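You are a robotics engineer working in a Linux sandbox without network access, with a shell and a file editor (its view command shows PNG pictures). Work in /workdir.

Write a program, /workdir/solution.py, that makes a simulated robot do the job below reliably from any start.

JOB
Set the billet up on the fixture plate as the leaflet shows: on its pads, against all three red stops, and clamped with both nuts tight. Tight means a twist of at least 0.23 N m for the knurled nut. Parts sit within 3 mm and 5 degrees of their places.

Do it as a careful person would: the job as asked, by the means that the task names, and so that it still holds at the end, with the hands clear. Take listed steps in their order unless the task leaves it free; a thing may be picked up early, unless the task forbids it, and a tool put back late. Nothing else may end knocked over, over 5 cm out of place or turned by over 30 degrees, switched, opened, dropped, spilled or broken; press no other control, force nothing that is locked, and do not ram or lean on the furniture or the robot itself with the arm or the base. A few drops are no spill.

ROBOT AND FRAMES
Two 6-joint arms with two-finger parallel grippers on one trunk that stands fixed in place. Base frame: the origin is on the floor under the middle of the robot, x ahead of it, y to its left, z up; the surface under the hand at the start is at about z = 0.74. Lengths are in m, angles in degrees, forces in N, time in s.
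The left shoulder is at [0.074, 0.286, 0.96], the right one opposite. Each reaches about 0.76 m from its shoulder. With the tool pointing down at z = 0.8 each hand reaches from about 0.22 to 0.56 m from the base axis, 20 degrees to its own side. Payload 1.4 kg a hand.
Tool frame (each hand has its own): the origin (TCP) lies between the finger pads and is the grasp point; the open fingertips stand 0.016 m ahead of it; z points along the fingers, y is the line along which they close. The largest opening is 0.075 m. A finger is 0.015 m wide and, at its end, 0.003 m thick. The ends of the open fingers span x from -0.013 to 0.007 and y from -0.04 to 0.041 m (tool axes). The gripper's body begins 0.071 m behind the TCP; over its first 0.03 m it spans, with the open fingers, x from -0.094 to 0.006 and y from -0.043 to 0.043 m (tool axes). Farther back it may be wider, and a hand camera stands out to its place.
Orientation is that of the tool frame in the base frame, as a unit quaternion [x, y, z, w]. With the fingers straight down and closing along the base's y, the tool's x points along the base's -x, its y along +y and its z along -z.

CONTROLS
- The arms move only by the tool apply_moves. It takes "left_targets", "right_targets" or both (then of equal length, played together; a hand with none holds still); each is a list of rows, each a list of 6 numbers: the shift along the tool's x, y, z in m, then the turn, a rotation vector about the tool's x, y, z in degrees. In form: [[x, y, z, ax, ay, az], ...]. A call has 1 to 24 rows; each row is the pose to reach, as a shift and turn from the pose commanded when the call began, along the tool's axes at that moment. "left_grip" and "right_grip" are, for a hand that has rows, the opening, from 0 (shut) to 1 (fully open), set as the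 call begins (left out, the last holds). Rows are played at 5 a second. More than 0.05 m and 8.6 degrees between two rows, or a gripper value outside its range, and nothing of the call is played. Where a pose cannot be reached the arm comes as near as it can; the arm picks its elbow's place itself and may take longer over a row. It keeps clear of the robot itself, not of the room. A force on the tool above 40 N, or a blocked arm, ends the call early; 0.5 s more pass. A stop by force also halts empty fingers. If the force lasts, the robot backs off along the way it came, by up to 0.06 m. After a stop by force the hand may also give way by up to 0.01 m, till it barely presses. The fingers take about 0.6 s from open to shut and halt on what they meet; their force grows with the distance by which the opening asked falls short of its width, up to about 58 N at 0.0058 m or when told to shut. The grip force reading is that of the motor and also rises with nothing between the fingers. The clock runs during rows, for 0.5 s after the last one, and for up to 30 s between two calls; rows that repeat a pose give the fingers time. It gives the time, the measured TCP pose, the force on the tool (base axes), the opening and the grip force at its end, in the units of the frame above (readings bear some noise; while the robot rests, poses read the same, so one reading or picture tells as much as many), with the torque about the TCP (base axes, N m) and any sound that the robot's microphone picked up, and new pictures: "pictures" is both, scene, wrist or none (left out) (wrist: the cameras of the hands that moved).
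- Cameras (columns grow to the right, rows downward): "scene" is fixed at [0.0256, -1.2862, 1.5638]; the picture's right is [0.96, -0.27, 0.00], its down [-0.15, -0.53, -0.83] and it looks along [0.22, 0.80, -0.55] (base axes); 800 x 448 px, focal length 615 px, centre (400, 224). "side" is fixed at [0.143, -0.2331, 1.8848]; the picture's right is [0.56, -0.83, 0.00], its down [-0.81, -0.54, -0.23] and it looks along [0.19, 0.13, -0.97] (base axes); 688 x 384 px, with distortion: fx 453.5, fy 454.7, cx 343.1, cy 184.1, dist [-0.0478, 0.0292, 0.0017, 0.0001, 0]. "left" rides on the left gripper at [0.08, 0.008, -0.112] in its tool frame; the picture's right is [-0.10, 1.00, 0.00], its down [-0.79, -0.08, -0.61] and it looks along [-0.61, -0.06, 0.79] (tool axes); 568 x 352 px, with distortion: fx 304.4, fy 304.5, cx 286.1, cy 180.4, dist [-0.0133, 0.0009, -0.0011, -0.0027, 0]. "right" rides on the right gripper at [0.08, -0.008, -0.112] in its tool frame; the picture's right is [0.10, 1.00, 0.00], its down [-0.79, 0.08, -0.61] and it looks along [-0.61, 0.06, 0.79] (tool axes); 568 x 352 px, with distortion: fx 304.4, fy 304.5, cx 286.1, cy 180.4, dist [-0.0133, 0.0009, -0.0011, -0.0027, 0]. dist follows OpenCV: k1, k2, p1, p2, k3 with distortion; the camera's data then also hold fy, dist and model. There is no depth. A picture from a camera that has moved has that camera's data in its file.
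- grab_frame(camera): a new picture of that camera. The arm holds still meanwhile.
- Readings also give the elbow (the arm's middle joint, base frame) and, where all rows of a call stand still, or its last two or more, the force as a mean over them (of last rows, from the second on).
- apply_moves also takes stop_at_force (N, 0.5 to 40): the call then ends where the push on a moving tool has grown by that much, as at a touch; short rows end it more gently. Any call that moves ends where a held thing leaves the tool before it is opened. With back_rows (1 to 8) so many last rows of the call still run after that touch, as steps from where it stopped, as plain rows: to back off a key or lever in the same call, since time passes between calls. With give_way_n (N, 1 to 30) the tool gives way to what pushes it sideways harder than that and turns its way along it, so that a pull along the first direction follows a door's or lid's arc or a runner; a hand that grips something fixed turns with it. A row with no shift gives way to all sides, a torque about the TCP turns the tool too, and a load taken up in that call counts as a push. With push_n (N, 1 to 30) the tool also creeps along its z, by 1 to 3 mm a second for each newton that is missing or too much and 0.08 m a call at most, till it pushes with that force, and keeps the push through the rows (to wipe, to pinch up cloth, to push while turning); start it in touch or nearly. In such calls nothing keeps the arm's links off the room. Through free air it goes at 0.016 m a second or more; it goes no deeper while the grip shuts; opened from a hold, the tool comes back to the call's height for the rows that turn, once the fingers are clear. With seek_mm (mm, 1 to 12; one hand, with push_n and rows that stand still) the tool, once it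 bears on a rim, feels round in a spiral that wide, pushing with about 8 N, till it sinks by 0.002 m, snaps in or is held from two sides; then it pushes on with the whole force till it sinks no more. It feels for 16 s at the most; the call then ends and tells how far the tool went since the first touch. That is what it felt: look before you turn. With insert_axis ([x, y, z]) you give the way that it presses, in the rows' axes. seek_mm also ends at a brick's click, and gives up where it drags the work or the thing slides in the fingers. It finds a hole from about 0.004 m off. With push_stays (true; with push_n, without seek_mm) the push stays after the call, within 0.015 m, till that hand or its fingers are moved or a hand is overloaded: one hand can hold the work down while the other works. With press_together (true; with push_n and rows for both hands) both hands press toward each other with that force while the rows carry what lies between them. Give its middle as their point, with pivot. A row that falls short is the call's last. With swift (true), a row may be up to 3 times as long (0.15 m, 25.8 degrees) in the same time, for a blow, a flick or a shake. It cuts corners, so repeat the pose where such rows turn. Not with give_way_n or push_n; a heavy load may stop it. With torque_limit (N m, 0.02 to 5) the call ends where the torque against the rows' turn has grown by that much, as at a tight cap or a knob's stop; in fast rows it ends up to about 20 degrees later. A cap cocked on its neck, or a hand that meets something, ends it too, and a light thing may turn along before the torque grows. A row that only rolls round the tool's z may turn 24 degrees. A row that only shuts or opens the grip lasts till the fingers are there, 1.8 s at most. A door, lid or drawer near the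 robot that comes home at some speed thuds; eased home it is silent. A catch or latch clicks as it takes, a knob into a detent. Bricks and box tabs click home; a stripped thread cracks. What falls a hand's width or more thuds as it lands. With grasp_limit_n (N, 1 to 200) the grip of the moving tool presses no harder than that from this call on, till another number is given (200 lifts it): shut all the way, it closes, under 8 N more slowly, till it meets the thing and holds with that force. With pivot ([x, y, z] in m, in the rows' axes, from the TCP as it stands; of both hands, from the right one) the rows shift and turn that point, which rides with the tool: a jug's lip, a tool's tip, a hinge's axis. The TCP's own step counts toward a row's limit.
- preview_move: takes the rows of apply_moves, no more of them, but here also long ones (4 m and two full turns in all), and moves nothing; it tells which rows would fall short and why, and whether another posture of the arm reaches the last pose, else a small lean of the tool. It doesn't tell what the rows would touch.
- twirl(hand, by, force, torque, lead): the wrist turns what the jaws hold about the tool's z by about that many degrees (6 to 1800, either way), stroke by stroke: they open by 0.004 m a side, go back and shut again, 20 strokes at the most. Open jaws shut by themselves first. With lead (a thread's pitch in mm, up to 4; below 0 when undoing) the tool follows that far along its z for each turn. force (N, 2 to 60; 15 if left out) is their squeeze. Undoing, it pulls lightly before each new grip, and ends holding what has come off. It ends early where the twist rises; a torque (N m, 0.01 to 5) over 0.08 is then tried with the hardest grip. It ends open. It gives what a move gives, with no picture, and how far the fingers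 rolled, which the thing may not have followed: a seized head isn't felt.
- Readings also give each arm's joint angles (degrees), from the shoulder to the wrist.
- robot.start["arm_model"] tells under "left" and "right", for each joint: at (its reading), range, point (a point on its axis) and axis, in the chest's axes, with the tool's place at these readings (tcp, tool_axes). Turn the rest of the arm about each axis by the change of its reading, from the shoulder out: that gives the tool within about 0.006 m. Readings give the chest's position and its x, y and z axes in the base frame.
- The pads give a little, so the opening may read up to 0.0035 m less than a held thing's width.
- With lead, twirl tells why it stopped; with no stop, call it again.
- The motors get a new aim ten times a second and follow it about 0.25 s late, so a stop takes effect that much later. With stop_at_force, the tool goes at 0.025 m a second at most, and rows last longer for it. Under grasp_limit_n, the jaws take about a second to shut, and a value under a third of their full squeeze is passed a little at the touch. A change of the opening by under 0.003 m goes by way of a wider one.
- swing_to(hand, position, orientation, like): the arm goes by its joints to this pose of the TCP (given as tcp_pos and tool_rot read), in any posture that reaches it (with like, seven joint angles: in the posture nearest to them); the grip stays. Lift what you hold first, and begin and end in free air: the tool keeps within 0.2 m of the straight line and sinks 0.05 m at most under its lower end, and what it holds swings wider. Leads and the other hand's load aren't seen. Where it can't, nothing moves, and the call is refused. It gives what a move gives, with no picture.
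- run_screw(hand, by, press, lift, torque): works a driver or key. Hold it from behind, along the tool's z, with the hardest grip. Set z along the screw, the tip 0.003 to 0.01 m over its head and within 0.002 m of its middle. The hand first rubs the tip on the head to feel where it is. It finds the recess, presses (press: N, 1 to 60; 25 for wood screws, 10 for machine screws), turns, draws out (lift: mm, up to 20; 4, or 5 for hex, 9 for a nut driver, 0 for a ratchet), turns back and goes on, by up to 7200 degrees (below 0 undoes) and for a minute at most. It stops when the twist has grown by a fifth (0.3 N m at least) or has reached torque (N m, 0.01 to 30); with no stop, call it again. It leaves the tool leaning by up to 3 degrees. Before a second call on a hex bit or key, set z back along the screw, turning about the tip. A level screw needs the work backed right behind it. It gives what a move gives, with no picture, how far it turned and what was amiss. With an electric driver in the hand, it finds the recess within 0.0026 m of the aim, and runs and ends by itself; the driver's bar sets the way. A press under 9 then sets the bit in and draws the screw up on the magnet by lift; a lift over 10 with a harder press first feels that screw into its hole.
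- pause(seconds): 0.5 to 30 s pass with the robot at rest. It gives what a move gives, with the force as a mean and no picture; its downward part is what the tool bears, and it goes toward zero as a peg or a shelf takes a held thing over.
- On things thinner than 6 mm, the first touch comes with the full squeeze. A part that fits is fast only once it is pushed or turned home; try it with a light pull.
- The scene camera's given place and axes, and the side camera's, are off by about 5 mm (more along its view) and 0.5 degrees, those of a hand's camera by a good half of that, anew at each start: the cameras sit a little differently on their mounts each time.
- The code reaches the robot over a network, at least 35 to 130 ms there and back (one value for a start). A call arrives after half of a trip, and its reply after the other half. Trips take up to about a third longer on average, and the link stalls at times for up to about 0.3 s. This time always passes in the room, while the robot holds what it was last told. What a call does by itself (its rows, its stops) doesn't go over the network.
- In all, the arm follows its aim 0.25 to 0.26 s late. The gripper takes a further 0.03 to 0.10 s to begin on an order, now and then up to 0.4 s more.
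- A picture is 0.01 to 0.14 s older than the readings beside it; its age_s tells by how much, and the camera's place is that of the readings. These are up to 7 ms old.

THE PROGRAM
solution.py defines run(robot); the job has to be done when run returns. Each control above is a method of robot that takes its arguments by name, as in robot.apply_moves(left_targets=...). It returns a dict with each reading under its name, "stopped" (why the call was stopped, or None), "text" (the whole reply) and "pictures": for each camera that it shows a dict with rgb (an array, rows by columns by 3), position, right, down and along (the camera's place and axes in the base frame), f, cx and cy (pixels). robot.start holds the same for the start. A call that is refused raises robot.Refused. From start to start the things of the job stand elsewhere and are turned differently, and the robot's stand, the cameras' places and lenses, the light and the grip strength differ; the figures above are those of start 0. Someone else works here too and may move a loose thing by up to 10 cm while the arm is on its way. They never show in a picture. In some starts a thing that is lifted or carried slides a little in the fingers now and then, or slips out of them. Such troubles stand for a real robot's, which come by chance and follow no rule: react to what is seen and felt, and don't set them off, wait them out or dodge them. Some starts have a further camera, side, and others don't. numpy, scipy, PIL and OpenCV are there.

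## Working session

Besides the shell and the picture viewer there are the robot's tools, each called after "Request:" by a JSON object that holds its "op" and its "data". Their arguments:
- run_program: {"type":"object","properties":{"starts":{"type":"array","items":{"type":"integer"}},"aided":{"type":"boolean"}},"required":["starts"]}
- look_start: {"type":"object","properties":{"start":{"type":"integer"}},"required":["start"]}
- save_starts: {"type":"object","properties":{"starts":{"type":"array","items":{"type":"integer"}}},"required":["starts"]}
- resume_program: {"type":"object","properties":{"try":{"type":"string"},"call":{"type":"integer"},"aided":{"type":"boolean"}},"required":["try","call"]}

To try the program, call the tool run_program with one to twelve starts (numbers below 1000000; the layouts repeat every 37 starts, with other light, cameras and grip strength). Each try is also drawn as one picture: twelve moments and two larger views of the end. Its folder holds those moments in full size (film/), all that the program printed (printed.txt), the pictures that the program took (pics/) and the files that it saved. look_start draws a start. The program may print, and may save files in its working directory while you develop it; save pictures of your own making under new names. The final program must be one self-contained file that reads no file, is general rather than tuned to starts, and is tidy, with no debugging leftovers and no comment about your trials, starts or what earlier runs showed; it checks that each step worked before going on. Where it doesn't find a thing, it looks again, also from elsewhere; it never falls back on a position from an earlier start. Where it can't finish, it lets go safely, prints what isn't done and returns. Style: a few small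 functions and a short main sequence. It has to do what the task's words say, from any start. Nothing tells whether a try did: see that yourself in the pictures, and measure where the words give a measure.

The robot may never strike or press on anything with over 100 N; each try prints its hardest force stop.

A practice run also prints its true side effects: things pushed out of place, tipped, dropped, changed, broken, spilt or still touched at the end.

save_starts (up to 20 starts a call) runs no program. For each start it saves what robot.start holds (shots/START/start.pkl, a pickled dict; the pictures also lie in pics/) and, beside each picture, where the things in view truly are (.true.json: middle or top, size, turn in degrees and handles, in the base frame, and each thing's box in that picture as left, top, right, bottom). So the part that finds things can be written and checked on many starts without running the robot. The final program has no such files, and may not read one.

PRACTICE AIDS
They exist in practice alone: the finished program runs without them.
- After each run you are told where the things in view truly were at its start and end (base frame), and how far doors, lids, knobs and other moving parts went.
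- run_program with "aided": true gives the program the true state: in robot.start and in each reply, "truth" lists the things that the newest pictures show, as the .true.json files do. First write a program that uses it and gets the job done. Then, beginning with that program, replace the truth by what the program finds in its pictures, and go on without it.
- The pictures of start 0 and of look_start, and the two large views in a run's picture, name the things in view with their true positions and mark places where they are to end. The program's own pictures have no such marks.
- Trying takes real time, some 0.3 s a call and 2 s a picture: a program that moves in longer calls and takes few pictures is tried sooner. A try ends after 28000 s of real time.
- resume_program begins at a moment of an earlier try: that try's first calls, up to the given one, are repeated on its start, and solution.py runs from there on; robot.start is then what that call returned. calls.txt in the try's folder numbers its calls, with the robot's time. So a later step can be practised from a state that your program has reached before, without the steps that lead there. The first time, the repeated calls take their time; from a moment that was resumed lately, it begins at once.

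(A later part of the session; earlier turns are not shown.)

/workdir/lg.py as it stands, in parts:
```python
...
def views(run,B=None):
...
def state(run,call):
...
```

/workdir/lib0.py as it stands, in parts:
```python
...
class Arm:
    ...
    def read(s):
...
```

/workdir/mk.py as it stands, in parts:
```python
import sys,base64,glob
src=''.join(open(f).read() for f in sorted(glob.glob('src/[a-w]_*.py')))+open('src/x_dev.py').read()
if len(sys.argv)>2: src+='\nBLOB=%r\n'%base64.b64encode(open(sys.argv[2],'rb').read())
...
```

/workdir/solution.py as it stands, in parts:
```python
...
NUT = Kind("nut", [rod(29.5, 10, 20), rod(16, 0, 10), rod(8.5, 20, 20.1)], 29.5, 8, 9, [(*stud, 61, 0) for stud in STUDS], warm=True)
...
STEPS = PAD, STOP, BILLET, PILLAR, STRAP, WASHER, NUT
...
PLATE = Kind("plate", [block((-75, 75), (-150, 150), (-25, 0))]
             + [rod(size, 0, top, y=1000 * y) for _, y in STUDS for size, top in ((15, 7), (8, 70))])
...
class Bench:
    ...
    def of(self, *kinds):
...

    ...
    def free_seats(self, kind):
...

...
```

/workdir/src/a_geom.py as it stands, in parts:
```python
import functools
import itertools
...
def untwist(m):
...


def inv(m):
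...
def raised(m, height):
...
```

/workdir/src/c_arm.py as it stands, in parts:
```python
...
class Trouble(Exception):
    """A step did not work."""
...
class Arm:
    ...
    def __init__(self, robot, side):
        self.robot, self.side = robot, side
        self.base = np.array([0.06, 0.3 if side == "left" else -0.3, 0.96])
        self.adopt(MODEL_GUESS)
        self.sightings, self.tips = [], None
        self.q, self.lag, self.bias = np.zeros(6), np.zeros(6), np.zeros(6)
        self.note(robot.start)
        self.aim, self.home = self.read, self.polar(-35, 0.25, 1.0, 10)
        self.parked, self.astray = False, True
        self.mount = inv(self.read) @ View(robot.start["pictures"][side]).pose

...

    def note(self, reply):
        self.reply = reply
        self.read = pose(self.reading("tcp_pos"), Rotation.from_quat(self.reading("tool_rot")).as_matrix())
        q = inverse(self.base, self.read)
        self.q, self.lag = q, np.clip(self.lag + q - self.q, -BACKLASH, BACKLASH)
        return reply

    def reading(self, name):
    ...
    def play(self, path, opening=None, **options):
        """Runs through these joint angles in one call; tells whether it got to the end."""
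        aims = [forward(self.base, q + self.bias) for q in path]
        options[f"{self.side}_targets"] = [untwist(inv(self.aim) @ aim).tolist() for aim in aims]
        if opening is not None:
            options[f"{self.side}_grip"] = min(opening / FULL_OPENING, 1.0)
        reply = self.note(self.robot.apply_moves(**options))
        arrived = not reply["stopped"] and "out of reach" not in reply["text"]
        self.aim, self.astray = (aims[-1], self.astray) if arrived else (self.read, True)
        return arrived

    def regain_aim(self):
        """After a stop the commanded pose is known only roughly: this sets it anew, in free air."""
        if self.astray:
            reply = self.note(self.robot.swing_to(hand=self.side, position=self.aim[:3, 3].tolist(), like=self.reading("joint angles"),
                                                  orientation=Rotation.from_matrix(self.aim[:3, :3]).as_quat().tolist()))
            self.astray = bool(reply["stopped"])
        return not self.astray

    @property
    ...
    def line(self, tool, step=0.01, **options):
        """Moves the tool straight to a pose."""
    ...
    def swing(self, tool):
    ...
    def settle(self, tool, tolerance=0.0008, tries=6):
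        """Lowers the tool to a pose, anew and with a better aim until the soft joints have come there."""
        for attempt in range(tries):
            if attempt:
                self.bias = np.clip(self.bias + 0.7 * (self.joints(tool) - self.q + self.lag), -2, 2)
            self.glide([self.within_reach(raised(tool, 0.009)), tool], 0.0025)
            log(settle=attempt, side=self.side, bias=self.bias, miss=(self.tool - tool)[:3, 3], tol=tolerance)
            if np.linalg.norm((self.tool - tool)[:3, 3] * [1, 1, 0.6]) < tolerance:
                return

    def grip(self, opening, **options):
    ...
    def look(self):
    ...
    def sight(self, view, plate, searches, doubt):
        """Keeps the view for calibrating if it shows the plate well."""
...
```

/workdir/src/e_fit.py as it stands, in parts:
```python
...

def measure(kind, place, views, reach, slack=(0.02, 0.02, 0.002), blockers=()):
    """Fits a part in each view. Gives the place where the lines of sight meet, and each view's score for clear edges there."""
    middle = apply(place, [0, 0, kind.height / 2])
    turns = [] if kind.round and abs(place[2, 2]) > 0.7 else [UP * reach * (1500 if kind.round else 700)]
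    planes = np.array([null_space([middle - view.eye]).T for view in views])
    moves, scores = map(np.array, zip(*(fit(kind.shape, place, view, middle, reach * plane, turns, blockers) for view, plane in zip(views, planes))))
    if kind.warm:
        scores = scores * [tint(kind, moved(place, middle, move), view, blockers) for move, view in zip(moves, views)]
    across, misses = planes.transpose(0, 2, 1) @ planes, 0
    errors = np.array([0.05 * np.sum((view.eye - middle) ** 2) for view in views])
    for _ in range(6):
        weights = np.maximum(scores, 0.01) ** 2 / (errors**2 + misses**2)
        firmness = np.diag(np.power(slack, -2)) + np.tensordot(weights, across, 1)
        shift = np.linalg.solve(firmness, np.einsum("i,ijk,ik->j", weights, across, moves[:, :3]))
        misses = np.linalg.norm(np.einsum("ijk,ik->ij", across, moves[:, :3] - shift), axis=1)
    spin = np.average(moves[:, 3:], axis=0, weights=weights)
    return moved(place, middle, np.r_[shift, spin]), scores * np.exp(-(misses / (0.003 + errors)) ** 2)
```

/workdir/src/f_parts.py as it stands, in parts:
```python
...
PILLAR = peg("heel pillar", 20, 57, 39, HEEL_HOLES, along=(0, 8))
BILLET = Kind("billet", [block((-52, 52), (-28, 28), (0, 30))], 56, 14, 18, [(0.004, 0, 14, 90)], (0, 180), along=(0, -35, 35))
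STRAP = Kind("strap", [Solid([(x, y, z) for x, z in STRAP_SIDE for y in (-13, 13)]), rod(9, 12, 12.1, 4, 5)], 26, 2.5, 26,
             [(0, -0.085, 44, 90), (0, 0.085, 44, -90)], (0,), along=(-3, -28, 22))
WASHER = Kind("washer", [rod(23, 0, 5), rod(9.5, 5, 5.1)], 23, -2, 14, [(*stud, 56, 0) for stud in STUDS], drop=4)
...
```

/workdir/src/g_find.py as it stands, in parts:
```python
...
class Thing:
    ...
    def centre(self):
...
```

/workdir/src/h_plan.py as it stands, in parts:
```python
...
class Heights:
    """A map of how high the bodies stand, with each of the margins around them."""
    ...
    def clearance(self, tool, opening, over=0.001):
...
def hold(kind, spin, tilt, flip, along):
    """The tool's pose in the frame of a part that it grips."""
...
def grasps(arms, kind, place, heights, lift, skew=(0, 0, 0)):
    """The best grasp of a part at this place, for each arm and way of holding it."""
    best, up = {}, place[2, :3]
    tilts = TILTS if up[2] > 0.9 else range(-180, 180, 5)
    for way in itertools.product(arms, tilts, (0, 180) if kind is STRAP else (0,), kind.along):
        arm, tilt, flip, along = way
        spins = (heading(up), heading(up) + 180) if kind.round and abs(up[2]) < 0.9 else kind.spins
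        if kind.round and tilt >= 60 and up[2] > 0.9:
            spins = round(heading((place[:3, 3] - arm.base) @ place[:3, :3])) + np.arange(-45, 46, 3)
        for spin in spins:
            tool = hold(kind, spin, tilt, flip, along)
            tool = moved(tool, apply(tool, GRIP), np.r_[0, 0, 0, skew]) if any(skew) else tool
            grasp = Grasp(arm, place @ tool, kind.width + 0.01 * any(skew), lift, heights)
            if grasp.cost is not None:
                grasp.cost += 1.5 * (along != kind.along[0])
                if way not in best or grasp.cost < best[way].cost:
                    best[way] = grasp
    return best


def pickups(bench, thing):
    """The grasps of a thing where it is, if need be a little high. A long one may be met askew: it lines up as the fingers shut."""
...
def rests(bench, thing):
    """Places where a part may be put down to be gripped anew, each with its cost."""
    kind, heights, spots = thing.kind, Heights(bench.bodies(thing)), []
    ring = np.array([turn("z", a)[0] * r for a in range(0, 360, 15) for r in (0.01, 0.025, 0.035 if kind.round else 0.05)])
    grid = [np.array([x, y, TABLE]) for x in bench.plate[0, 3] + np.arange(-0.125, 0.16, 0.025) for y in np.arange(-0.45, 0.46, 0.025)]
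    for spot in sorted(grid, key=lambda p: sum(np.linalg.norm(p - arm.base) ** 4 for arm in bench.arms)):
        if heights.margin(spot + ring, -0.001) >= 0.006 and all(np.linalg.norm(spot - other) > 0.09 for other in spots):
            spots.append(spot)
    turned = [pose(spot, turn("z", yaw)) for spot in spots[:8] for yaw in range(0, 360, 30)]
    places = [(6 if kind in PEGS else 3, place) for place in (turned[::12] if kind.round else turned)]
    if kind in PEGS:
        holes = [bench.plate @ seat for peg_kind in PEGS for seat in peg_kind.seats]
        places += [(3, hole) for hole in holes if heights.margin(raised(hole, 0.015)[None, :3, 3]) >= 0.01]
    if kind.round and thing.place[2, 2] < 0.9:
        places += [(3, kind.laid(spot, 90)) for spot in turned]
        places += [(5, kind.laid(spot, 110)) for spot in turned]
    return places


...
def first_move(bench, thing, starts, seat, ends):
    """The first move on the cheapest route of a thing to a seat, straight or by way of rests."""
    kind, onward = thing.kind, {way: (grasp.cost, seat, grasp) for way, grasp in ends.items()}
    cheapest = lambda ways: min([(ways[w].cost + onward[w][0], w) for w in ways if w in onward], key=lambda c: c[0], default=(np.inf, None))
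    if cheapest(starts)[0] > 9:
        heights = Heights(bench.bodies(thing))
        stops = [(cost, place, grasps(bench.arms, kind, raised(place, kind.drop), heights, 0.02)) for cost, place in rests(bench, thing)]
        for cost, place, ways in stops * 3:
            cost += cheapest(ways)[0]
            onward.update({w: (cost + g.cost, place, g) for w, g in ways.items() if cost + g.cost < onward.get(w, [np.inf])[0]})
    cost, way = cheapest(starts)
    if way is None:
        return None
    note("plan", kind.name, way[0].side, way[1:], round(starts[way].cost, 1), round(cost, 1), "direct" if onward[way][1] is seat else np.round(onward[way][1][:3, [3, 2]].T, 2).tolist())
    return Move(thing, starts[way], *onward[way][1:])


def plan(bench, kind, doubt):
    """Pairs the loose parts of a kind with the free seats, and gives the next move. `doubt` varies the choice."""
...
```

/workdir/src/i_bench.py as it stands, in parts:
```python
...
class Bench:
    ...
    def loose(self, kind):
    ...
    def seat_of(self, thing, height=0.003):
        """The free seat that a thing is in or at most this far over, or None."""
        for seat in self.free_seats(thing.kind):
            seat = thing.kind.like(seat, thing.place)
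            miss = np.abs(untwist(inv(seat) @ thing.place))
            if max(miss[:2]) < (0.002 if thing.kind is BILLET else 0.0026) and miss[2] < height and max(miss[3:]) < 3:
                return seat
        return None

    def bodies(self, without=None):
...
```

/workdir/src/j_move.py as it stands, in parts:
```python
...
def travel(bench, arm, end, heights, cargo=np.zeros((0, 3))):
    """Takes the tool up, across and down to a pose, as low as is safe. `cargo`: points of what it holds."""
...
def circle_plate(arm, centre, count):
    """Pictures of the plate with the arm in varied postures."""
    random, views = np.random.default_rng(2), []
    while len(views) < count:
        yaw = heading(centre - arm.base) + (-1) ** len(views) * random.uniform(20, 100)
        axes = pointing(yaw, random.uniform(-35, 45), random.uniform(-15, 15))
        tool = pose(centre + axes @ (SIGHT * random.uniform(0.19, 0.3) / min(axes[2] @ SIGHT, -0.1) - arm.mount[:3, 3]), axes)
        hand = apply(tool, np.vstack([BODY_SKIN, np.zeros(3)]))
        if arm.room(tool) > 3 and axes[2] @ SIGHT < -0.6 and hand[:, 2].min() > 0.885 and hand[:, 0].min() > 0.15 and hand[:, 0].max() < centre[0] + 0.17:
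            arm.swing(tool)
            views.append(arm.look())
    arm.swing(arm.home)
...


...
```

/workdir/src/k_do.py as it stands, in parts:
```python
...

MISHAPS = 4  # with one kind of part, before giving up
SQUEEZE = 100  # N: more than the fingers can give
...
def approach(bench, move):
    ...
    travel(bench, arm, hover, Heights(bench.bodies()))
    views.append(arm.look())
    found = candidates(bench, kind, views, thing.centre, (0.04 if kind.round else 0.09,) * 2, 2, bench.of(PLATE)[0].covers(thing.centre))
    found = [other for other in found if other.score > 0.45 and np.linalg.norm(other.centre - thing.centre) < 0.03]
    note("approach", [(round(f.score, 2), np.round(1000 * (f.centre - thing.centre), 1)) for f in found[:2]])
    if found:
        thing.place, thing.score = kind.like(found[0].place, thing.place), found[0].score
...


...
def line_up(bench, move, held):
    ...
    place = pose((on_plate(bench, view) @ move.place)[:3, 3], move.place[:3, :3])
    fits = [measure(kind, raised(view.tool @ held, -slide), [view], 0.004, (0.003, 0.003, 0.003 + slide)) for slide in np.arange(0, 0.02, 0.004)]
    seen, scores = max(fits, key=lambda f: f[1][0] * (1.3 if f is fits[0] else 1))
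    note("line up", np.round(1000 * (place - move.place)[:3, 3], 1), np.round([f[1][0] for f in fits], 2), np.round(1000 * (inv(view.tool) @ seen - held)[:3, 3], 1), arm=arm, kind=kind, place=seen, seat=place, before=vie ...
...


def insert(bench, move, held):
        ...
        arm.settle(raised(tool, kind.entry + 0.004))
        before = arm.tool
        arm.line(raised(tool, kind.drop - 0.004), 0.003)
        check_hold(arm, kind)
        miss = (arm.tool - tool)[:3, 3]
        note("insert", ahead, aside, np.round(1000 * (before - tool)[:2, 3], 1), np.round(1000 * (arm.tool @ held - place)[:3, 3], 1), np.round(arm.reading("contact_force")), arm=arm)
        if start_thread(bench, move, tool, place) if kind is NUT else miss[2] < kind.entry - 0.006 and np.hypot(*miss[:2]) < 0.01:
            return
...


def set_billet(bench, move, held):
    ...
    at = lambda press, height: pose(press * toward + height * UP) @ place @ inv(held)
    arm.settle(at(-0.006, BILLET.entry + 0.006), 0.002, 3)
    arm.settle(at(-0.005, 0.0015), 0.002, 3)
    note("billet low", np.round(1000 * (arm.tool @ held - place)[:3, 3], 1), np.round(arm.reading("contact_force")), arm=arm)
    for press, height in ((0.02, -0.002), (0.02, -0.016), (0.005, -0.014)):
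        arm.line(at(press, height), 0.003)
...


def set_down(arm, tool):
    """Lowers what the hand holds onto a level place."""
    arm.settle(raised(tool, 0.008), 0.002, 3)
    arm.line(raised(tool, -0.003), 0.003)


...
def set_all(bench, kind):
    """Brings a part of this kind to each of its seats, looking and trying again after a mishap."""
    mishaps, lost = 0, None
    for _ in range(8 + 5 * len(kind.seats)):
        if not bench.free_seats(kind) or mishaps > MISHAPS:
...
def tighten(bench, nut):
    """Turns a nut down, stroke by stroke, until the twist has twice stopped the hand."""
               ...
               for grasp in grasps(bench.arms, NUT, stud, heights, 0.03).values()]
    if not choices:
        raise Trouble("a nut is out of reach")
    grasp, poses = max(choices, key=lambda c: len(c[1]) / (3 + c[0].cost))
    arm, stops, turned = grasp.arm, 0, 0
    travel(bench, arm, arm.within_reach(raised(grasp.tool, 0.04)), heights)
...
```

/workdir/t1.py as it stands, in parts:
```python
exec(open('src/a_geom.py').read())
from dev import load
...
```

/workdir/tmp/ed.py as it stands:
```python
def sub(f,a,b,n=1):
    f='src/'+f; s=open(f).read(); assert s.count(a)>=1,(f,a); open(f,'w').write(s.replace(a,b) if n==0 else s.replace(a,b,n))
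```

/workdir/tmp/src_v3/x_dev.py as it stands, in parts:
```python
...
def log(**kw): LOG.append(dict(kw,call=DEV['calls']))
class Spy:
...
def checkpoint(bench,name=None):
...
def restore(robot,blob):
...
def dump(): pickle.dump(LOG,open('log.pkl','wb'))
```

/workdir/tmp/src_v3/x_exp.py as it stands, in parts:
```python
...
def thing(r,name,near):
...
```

```bash
cd /workdir && for s in 34 36 64 65; do echo == $s; grep -E "EXP (0|2) " runs/032_start$s/notes.txt | head -26 | awk '{ $1=""; $2=""; print }' | sed 's/  */ /g' | cut -c1-95 | awk 'NR<=3 || (NR<=13 && NR%2==0) || (NR>=14 && NR<=17)'; done; (echo "FROM='runs/030'"; cat tmp/gap.py) | python -;  (echo "FROM='runs/030'"; cat tmp/lean.py) | python - | cut -c1-200
```

```text
== 34
 0 20.0 -2 [3.76 3.1 1.09] -0.7 [-4. -3. -1.] 255 [(89.0, 4, 0.796)]
 0 20.0 -8 [3.84 3.03 0.66] -0.7 [-5. -2. -1.] 255 [(89.0, 4, 0.796)]
 0 5.0 -8 [ 3.19 1.55 -1.01] -0.4 [-1. 0. -2.] 344 [(89.0, 1, 0.794)]
 0 2.0 -8 [ 2.2 0.17 -1.58] -0.4 [ 0. -0. -0.] 444 [(90.0, 0, 0.793)]
 0 -1.0 -8 [ 1.49 -0.72 -1.33] -0.0 [0. 1. 0.] 423 [(90.0, 0, 0.793)]
 0 -4.0 -8 [ 0.44 -2.24 -1.22] 0.3 [ 2. -0. -3.] 303 [(90.0, 1, 0.793)]
 0 -7.0 -8 [-1.35 -6.21 -1.11] 0.2 [-1. 3. -2.] 303 [(90.0, 1, 0.793)]
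 0 -10.0 -8 [-2.85 -8.39 -1.29] 0.4 [ 2. -0. -2.] 303 [(91.0, 1, 0.793)]
 2 12.0 -2 [1.96 2.12 0.16] 1.8 [-3. -2. -3.] 405 [(92.0, 2, 0.795)]
 2 12.0 -8 [ 2.01 2.18 -0.28] 1.8 [-3. -0. 0.] 405 [(92.0, 2, 0.795)]
 2 5.0 -8 [ 2.44 2.26 -0.72] 1.8 [-3. 2. -0.] 404 [(92.0, 1, 0.794)]
 2 2.0 -8 [ 1.49 1.13 -0.9 ] 1.8 [-1. -0. -1.] 404 [(92.0, 1, 0.793)]
== 36
 0 20.0 -2 [3.11 3.59 2.5 ] -1.1 [-2. -2. -3.] 145 [(89.0, 4, 0.796)]
 0 20.0 -8 [3.28 3.34 2.11] -1.1 [-1. -2. 0.] 145 [(89.0, 4, 0.796)]
 0 5.0 -8 [3.49 2.45 0.7 ] -0.6 [ 1. -1. -2.] 144 [(89.0, 1, 0.794)]
 0 2.0 -8 [2.03 0.74 0.21] -0.5 [-0. 0. -1.] 343 [(89.0, 1, 0.794)]
 0 -1.0 -8 [1.63 0.19 0.11] -0.4 [ 2. -1. 0.] 442 [(90.0, 0, 0.793)]
 0 -4.0 -8 [ 0.88 -0.43 0.2 ] -0.2 [-0. 1. -1.] 442 [(90.0, 0, 0.793)]
 0 -7.0 -8 [-0.06 -1.51 -0.02] 0.1 [ 1. 1. -1.] 201 [(90.0, 1, 0.793)]
 0 -10.0 -8 [-4.87 -7.05 0.35] -0.1 [ 0. -0. -4.] 001 [(90.0, 1, 0.793)]
 2 12.0 -2 [2.16 2.58 1.72] 1.8 [-5. 1. -3.] 404 [(92.0, 2, 0.795)]
 2 12.0 -8 [1.84 2.57 1.34] 1.8 [-2. -2. -0.] 404 [(92.0, 2, 0.795)]
 2 5.0 -8 [2.88 3.02 0.67] 1.9 [ 1. -1. -0.] 404 [(92.0, 1, 0.794)]
 2 2.0 -8 [2.08 2.18 0.44] 1.9 [-0. -2. 1.] 403 [(92.0, 1, 0.794)]
== 64
 0 20.0 -2 [ 2.15 -1.42 3.12] -1.0 [-5. -5. 2.] 355 [(89.0, 4, 0.795)]
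 0 20.0 -8 [ 2.44 -1.32 2.82] -1.0 [-5. -6. 4.] 356 [(89.0, 4, 0.795)]
 0 5.0 -8 [ 0.88 -1.05 1.45] -1.0 [-0. -2. 2.] 255 [(89.0, 1, 0.793)]
 0 2.0 -8 [ 1.06 -1.63 1.26] -1.1 [ 1. -0. 5.] 245 [(89.0, 1, 0.793)]
 0 -1.0 -8 [ 0.84 -1.76 1.68] -0.8 [2. 0. 2.] 244 [(90.0, 1, 0.793)]
 0 -4.0 -8 [ 0.78 -2.31 1.79] -0.7 [ 1. -0. 2.] 224 [(90.0, 1, 0.794)]
 0 -7.0 -8 [ 0.57 -3.64 1.95] -0.6 [2. 1. 3.] 224 [(90.0, 2, 0.794)]
 0 -10.0 -8 [-0.04 -3.94 2.31] -0.2 [2. 0. 2.] 123 [(91.0, 3, 0.794)]
 2 12.0 -2 [ 1.18 -1.41 2.67] 1.2 [-4. -5. 1.] 425 [(92.0, 2, 0.794)]
 2 12.0 -8 [ 1.46 -1.33 2.46] 1.1 [-0. -4. 4.] 425 [(92.0, 2, 0.794)]
 2 5.0 -8 [ 0.11 -0.36 1.55] 1.1 [ 0. -2. 3.] 425 [(91.0, 1, 0.793)]
 2 2.0 -8 [ 0. -0.56 1.52] 1.1 [ 2. -1. 3.] 425 [(91.0, 1, 0.793)]
== 65
 0 20.0 -2 [2.7 3.16 1.8 ] -0.9 [-9. -6. -0.] 255 [(89.0, 4, 0.795)]
 0 20.0 -8 [2.11 2.59 0.87] -0.9 [-11. -8. 1.] 255 [(89.0, 3, 0.795)]
 0 5.0 -8 [0.91 2.02 0.17] -0.6 [-2. -1. 0.] 155 [(89.0, 1, 0.794)]
 0 2.0 -8 [ 0.52 1.83 -0.18] -0.6 [3. 0. 1.] 145 [(89.0, 1, 0.793)]
 0 -1.0 -8 [ 0.22 1.68 -0.24] -0.4 [3. 2. 1.] 144 [(89.0, 0, 0.793)]
 0 -4.0 -8 [ 0.46 0.57 -0.21] -0.3 [ 2. 2. -0.] 144 [(89.0, 1, 0.793)]
 0 -7.0 -8 [-0.08 0. 0.12] -0.1 [3. 2. 0.] 042 [(90.0, 2, 0.794)]
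 0 -10.0 -8 [-1.34 -1.21 0.66] 0.3 [ 8. 4. -2.] 042 [(90.0, 2, 0.794)]
 2 12.0 -2 [2.69 2.09 1.84] 1.2 [-2. -1. -1.] 544 [(91.0, 3, 0.795)]
 2 12.0 -8 [2.12 2.36 1.32] 1.0 [-0. -2. 0.] 544 [(91.0, 3, 0.795)]
 2 5.0 -8 [0.94 2.05 0.3 ] 1.0 [ 1. -0. 1.] 544 [(91.0, 2, 0.794)]
 2 2.0 -8 [ 0.73 1.92 -0.11] 1.1 [1. 0. 0.] 444 [(91.0, 1, 0.793)]
030_start12 (array([-1., -1., -1.]), [0, 1, 1], 90.0) (array([0.3, 0.3, 0.1]), [2, 0, 0], 91.0)
030_start15 (array([-0.3, -0.3, -0.1]), [0, 4, 4], 89.0) (array([ 0.7,  0.7, -0.1]), [0, 2, 4], 89.0)
030_start16 (array([-0., -0.,  0.]), [2, 3, 4], 90.0) (array([-1., -0.,  0.]), [1, 2, 3], 90.0)
030_start18 (array([-0.3, -0.3, -0.1]), [1, 4, 4], 89.0) (array([-0.3, -0.3, -0.1]), [0, 4, 4], 89.0)
030_start19 (array([-0.3, -0.3, -0.1]), [1, 4, 4], 89.0) (array([-0.3, -0.3, -0.1]), [0, 3, 4], 89.0)
030_start28 (array([-0.3, -0.3, -0.1]), [0, 4, 4], 89.0) (array([-0.3, -0.3, -0.1]), [0, 2, 4], 89.0)
030_start7 (array([ 0.7, -0.3, -0.1]), [2, 4, 4], 89.0) (array([-0.3, -0.3, -0.1]), [0, 4, 4], 89.0)
031_start11 (array([ 0.7, -0.3, -0.1]), [1, 4, 4], 89.0) (array([-0.3, -0.3, -0.1]), [0, 3, 4], 89.0)
031_start21 (array([ 0.7, -0.3, -0.1]), [2, 4, 4], 89.0) (array([ 0.7, -0.3, -0.1]), [2, 4, 4], 89.0)
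031_start22 (array([-0.3, -0.3, -1.1]), [0, 4, 1], 89.0) (array([-0.3, -0.4, -0.1]), [0, 3, 0], 89.0)
031_start24 (array([0., 0., 0.]), [3, 4, 2], 90.0) (array([ 0.7, -0.3, -0.1]), [1, 3, 3], 89.0)
031_start25 (array([ 0.7, -0.3, -0.1]), [2, 4, 3], 89.0) (array([ 0.7, -0.3, -0.1]), [2, 3, 2], 89.0)
031_start29 (array([-0.3, -0.3, -0.1]), [0, 4, 4], 89.0) (array([-0.3, -0.3, -0.1]), [0, 3, 3], 89.0)
031_start30 (array([-0., -0.,  0.]), [3, 4, 4], 90.0) (array([-1., -0.,  0.]), [1, 3, 4], 90.0)
031_start32 (array([-0., -0.,  0.]), [2, 4, 2], 90.0) (array([-0.3, -0.3, -0.1]), [0, 4, 2], 89.0)
032_start23 (array([-0.3, -0.3, -0.1]), [1, 4, 4], 89.0) (array([-0.3, -0.3, -0.1]), [1, 4, 3], 89.0)
032_start34 (array([ 0.7, -0.3, -0.1]), [2, 4, 4], 89.0) (array([-0.3, -0.3, -0.1]), [0, 3, 4], 89.0)
032_start36 (array([ 0.7, -0.3, -0.1]), [1, 4, 3], 89.0) (array([-0.3, -0.3, -0.1]), [0, 4, 2], 89.0)
032_start39 (array([-0.3, -0.3, -0.1]), [0, 4, 4], 89.0) (array([-0.3, -0.3, -0.1]), [0, 3, 3], 89.0)
032_start64 (array([ 1.7,  0.7, -0.1]), [0, 0, 4], 89.0) (array([ 2.4,  0.3, -0.1]), [0, 0, 4], 88.0)
032_start65 (array([-0.3, -0.3, -0.1]), [0, 4, 4], 89.0) (array([ 0.7,  0.7, -0.1]), [0, 1, 4], 89.0)
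[ 0.  -0.1 -0.1] [0.7 0.3 0. ]
030_start12 :011 washer/ins:001 thr/tigr:000 thr/tigl:200
030_start15 :044 thr/tigr:034 thr/tigr:024
030_start16 :234 strap/ins:134 thr/tigr:024 thr/tigr:023 tigr/tigr:123
030_start18 :144 washer/ins:034 thr/tigl:044
030_start19 :144 washer/ins:034
030_start28 :044 thr/tigr:024
030_start7 :244 strap/ins:144 thr/tigr:054 thr/tigr:044
031_start11 :144 thr/tigr:034
031_start21 :244 thr/tigr:234 thr/tigr:244
031_start22 :041 thr/tigl:030
031_start24 :342 washer/ins:242 thr/tigr:133
031_start25 :243 thr/tigr:242 thr/tigl:232
031_start29 :044 thr/tigr:023 thr/tigl:033
031_start30 :344 washer/ins:244 washer/ins:234 thr/tigr:134
031_start32 :242 washer/ins:142 thr/tigr:032 thr/tigr:142 tigr/tigr:042
032_start23 :144 thr/tigr:134 thr/tigr:144 tigr/tigr:143
032_start34 :244 washer/ins:144 thr/tigr:034
032_start36 :143 nut/tigr:033 thr/tigr:143 tigr/tigr:042
032_start39 :044 thr/tigr:033
032_start64 :004
032_start65 :044 thr/tigr:004 thr/tigl:014
```

```bash
cd /workdir && cp -r src tmp/src_v4 && cat > tmp/x.py <<'E'
exec(open('tmp/ed.py').read())
# settle gives up when it lands on something
sub('c_arm.py','''            log(settle=attempt, side=self.side, bias=self.bias, miss=(self.tool - tool)[:3, 3], tol=tolerance)
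            if np.linalg.norm((self.tool - tool)[:3, 3] * [1, 1, 0.6]) < tolerance:
                return
''','''            miss = (self.tool - tool)[:3, 3]
            if self.reply["stopped"] or miss[2] > 0.006 and self.reading("contact_force")[2] > 8:
                raise Trouble(f"the {self.side} hand met something on its way down")
            if np.linalg.norm(miss * [1, 1, 0.6]) < tolerance:
                return
''')
sub('a_geom.py','import functools','import contextlib\nimport functools')
sub('k_do.py','''    arm.settle(raised(tool, 0.008), 0.002, 3)
    arm.line(raised(tool, -0.003), 0.003)
''','''    with contextlib.suppress(Trouble):
        arm.settle(raised(tool, 0.008), 0.002, 3)
        arm.line(raised(tool, -0.003), 0.003)
''')
# no yaw and no unseen slide in line_up
sub('e_fit.py','slack=(0.02, 0.02, 0.002), blockers=()):','slack=(0.02, 0.02, 0.002), blockers=(), held=False):')
sub('e_fit.py','turns = [] if kind.round and abs(place[2, 2]) > 0.7 else','turns = [] if held or kind.round and abs(place[2, 2]) > 0.7 else')
sub('k_do.py','''    fits = [measure(kind, raised(view.tool @ held, -slide), [view], 0.004, (0.003, 0.003, 0.003 + slide)) for slide in np.arange(0, 0.02, 0.004)]
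''','''    sight = view.eye - (view.tool @ held)[:3, 3]
    slides = np.arange(0, 0.02, 0.004) if np.hypot(*sight[:2]) > 0.3 * sight[2] else [0]  # from straight above a slide does not show
    fits = [measure(kind, raised(view.tool @ held, -slide), [view], 0.004, (0.003, 0.003, 0.003 + slide), held=True) for slide in slides]
''')
sub('k_do.py','miss[2] < kind.entry - 0.006 and','miss[2] < 0.007 and')
sub('k_do.py','((0.02, -0.002), (0.02, -0.016), (0.005, -0.014))','((0.019, -0.002), (0.019, -0.008), (0.004, -0.008), (-0.001, -0.008))')
sub('k_do.py','at(-0.006, BILLET.entry + 0.006)','at(-0.007, BILLET.entry + 0.006)')
sub('k_do.py','at(-0.005, 0.0015)','at(-0.006, 0.0015)')
sub('f_parts.py','[(0.004, 0, 14, 90)]','[(0.005, 0.001, 14, 90)]')
sub('f_parts.py','along=(-3, -28, 22)','along=(-3, -34, 22)')
sub('i_bench.py','''            if max(miss[:2]) < (0.002 if thing.kind is BILLET else 0.0026) and miss[2] < height and max(miss[3:]) < 3:''',
'''            shift, angle = (0.0016, 1.4) if thing.kind is BILLET else (0.0026, 3)
            if max(miss[:2]) < shift and miss[2] < height and max(miss[3:]) < angle:''')
# a part met askew is gripped anew at a rest
sub('h_plan.py','''    for way in itertools.product(arms, tilts, (0, 180) if kind is STRAP else (0,), kind.along):
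        arm, tilt, flip, along = way
''','''    for way in itertools.product(arms, tilts, (0, 180) if kind is STRAP else (0,), kind.along, [any(skew)]):
        arm, tilt, flip, along, askew = way
''')
sub('h_plan.py','np.r_[0, 0, 0, skew]) if any(skew) else tool','np.r_[0, 0, 0, skew]) if askew else tool')
sub('h_plan.py','kind.width + 0.01 * any(skew)','kind.width + 0.01 * askew')
sub('h_plan.py','''            onward.update({w: (cost + g.cost, place, g) for w, g in ways.items() if cost + g.cost < onward.get(w, [np.inf])[0]})
''','''            for (way, grasp), askew in itertools.product(ways.items(), (False, True)):
                if cost + grasp.cost < onward.get((*way[:4], askew), [np.inf])[0]:
                    onward[(*way[:4], askew)] = cost + grasp.cost, place, grasp
''')
sub('h_plan.py','''straight or by way of rests."""''','''straight or by way of rests. What is met askew needs a rest."""''')
sub('h_plan.py','''for r in (0.01, 0.025, 0.035 if kind.round else 0.05)])''','''for r in np.linspace(0.01, max(0.035, kind.corners[:, 0].max() + 0.015), 5)])''')
E
python - < tmp/x.py
cat > tmp/x.py <<'E'
exec(open('lg.py').read())
import time
for run,call in (('032_start6',445),('032_start43',726)):
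    B=state(run,call); t=time.time()
    s=min(B.loose(STRAP),key=lambda t:t.centre[0])
    P=pickups(B,s)
    for w,g in sorted(P.items(),key=lambda x:x[1].cost)[:6]:
        d=untwist(inv(s.place@hold(STRAP,0,*w[1:4]))@g.tool)
        print(w[0].side,w[1:],round(g.cost,1),Heights(B.bodies(s)).clearance(g.tool,g.opening),g.opening,d)
    m=plan(B,STRAP,0); print(time.time()-t)
E
python - < tmp/x.py
```

```text
right (-5, 180, -34, True) 11.6 0.006 0.052 [ 0.    0.   -0.    4.67 -0.   15.47]
right (-10, 180, -34, True) 11.7 0.006 0.052 [ 0.    0.   -0.    3.3  -0.   15.81]
right (0, 180, -34, True) 12.5 0.006 0.052 [-0.  0. -0.  6. -0. 15.]
right (-15, 180, -34, True) 13.2 0.004 0.052 [ 0.   -0.   -0.    1.91 -0.   16.04]
right (-20, 180, -34, True) 13.4 0.004 0.052 [ 0.   -0.   -0.    0.51 -0.   16.15]
right (-25, 180, -34, True) 13.7 0.004 0.052 [ 0.   -0.   -0.   -0.9   0.   16.13]
plan strap right (-5, 180, -34, True) 11.6 19.2 [[0.34, -0.27, 0.74], [0.0, 0.0, 1.0]]
29.02011799812317
right (-5, 180, -34, True) 11.7 0.006 0.052 [ 0.    0.   -0.    4.67 -0.   15.47]
right (-10, 180, -34, True) 11.7 0.006 0.052 [ 0.    0.   -0.    3.3  -0.   15.81]
right (30, 0, -34, True) 12.6 0.004 0.052 [-0.    0.    0.    7.5  -0.   12.99]
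right (0, 180, -34, True) 12.6 0.006 0.052 [-0.  0. -0.  6. -0. 15.]
right (-15, 180, -34, True) 13.2 0.004 0.052 [ 0.   -0.   -0.    1.91 -0.   16.04]
right (-20, 180, -34, True) 13.5 0.004 0.052 [ 0.   -0.   -0.    0.51 -0.   16.15]
plan strap right (-5, 180, -34, True) 11.7 19.1 [[0.47, 0.03, 0.74], [0.0, 0.0, 1.0]]
27.51280164718628
```

```bash
cd /workdir && cat > tmp/x.py <<'E'
exec(open('tmp/ed.py').read())
sub('c_arm.py','''        reply = self.note(self.robot.apply_moves(**options))
''','''        try:
            reply = self.note(self.robot.apply_moves(**options))
        except self.robot.Refused as refusal:
            raise Trouble(f"a move was refused: {refusal}") from refusal
''')
sub('c_arm.py','''            reply = self.note(self.robot.swing_to(hand=self.side, position=self.aim[:3, 3].tolist(), like=self.reading("joint angles"),
                                                  orientation=Rotation.from_matrix(self.aim[:3, :3]).as_quat().tolist()))
            self.astray = bool(reply["stopped"])
        return not self.astray
''','''            with contextlib.suppress(self.robot.Refused):
                self.note(self.robot.swing_to(hand=self.side, position=self.aim[:3, 3].tolist(), like=self.reading("joint angles"),
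                                              orientation=Rotation.from_matrix(self.aim[:3, :3]).as_quat().tolist()))
                self.astray = bool(self.reply["stopped"])
                return not self.astray
        return True
''')
sub('c_arm.py','def note(self, reply):','def update(self, reply):')
sub('c_arm.py','self.note(','self.update(',0)
sub('x_dev.py','A.note(','A.update(')
sub('k_do.py','''        before = arm.tool
''','')
sub('k_do.py','np.round(1000 * (before - tool)[:2, 3], 1), ','"[0 0]", ')
sub('k_do.py','arm, stops, turned = grasp.arm, 0, 0','arm, stops = grasp.arm, 0')
sub('k_do.py','MISHAPS = 4 ','MISHAPS = 8 ')
sub('k_do.py','range(8 + 5 * len(kind.seats))','range(5 * len(kind.seats) + 3 * MISHAPS)')
sub('k_do.py','''    if not choices:
        raise Trouble("a nut is out of reach")
''','''    choices = [(grasp, poses) for grasp, poses in choices if len(poses) > 5]
    if not choices:
        raise Trouble("a nut is out of reach")
''')
sub('j_move.py','''    while len(views) < count:
''','''    for _ in range(5000):
''')
sub('j_move.py','''            views.append(arm.look())
    arm.swing(arm.home)
''','''            views.append(arm.look())
            if len(views) == count:
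                break
    arm.swing(arm.home)
''')
open('src/w_run.py','w').write('''

# ---------------------------------------------------------------- the job

def withdraw(bench):
    """Takes both hands clear of the work."""
    for arm in bench.arms:
        with contextlib.suppress(Trouble):
            travel(bench, arm, arm.home, Heights(bench.bodies()))


def run(robot):
    bench = Bench(robot)
    try:
        survey(bench)
        for kind in STEPS:
            set_all(bench, kind)
        for nut in bench.of(NUT):
            tighten(bench, nut)
        print("The billet is set up and clamped.")
    except Trouble as trouble:
        missing = [kind.name for kind in STEPS if sum(thing.seated for thing in bench.of(kind)) < len(kind.seats)]
        print(f"Not done: {trouble}. Still to be set: {', '.join(missing) or 'nothing'}.")
    withdraw(bench)
''')
open('tmp/r1.py','w').write('''_run,_survey=run,survey
def survey(bench):
    if not bench.of(PLATE):
        _survey(bench)
        note('stock',[len(a.sightings) for a in bench.arms],*[t.kind.name[:3]+'%.2f'%t.score for t in bench.things[2:]])
def run(robot):
    global Bench
    robot=Spy(robot); t0=time.time()
    bench=restore(robot,BLOB) if 'BLOB' in globals() else Bench(robot)
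    _B=Bench; Bench=lambda r:bench
    try:
        _run(robot)
        if all(not bench.free_seats(k) for k in STEPS): print('done')
    except Exception as e:
        note('END',traceback.format_exc()); print(traceback.format_exc()[-300:])
    Bench=_B; checkpoint(bench); print(DEV['calls'],round(time.time()-t0),round(time.process_time())); dump()
''')
open('final.py','w').write('''import glob,re
src=''.join(open(f).read() for f in sorted(glob.glob('src/[a-w]_*.py')))
src=''.join(l for l in src.splitlines(True) if not re.match(r'\\s*(note|log|checkpoint)\\(',l))
open('solution.py','w').write(src)
exec(compile(src,'solution.py','exec'),{})
print(src.count('\\n'),'lines')
''')
E
python - < tmp/x.py; python final.py; python -m pyflakes solution.py 2>&1 | head; python mk.py tmp/r1.py
```

```text
1529 lines
python3.13: No module named pyflakes
```

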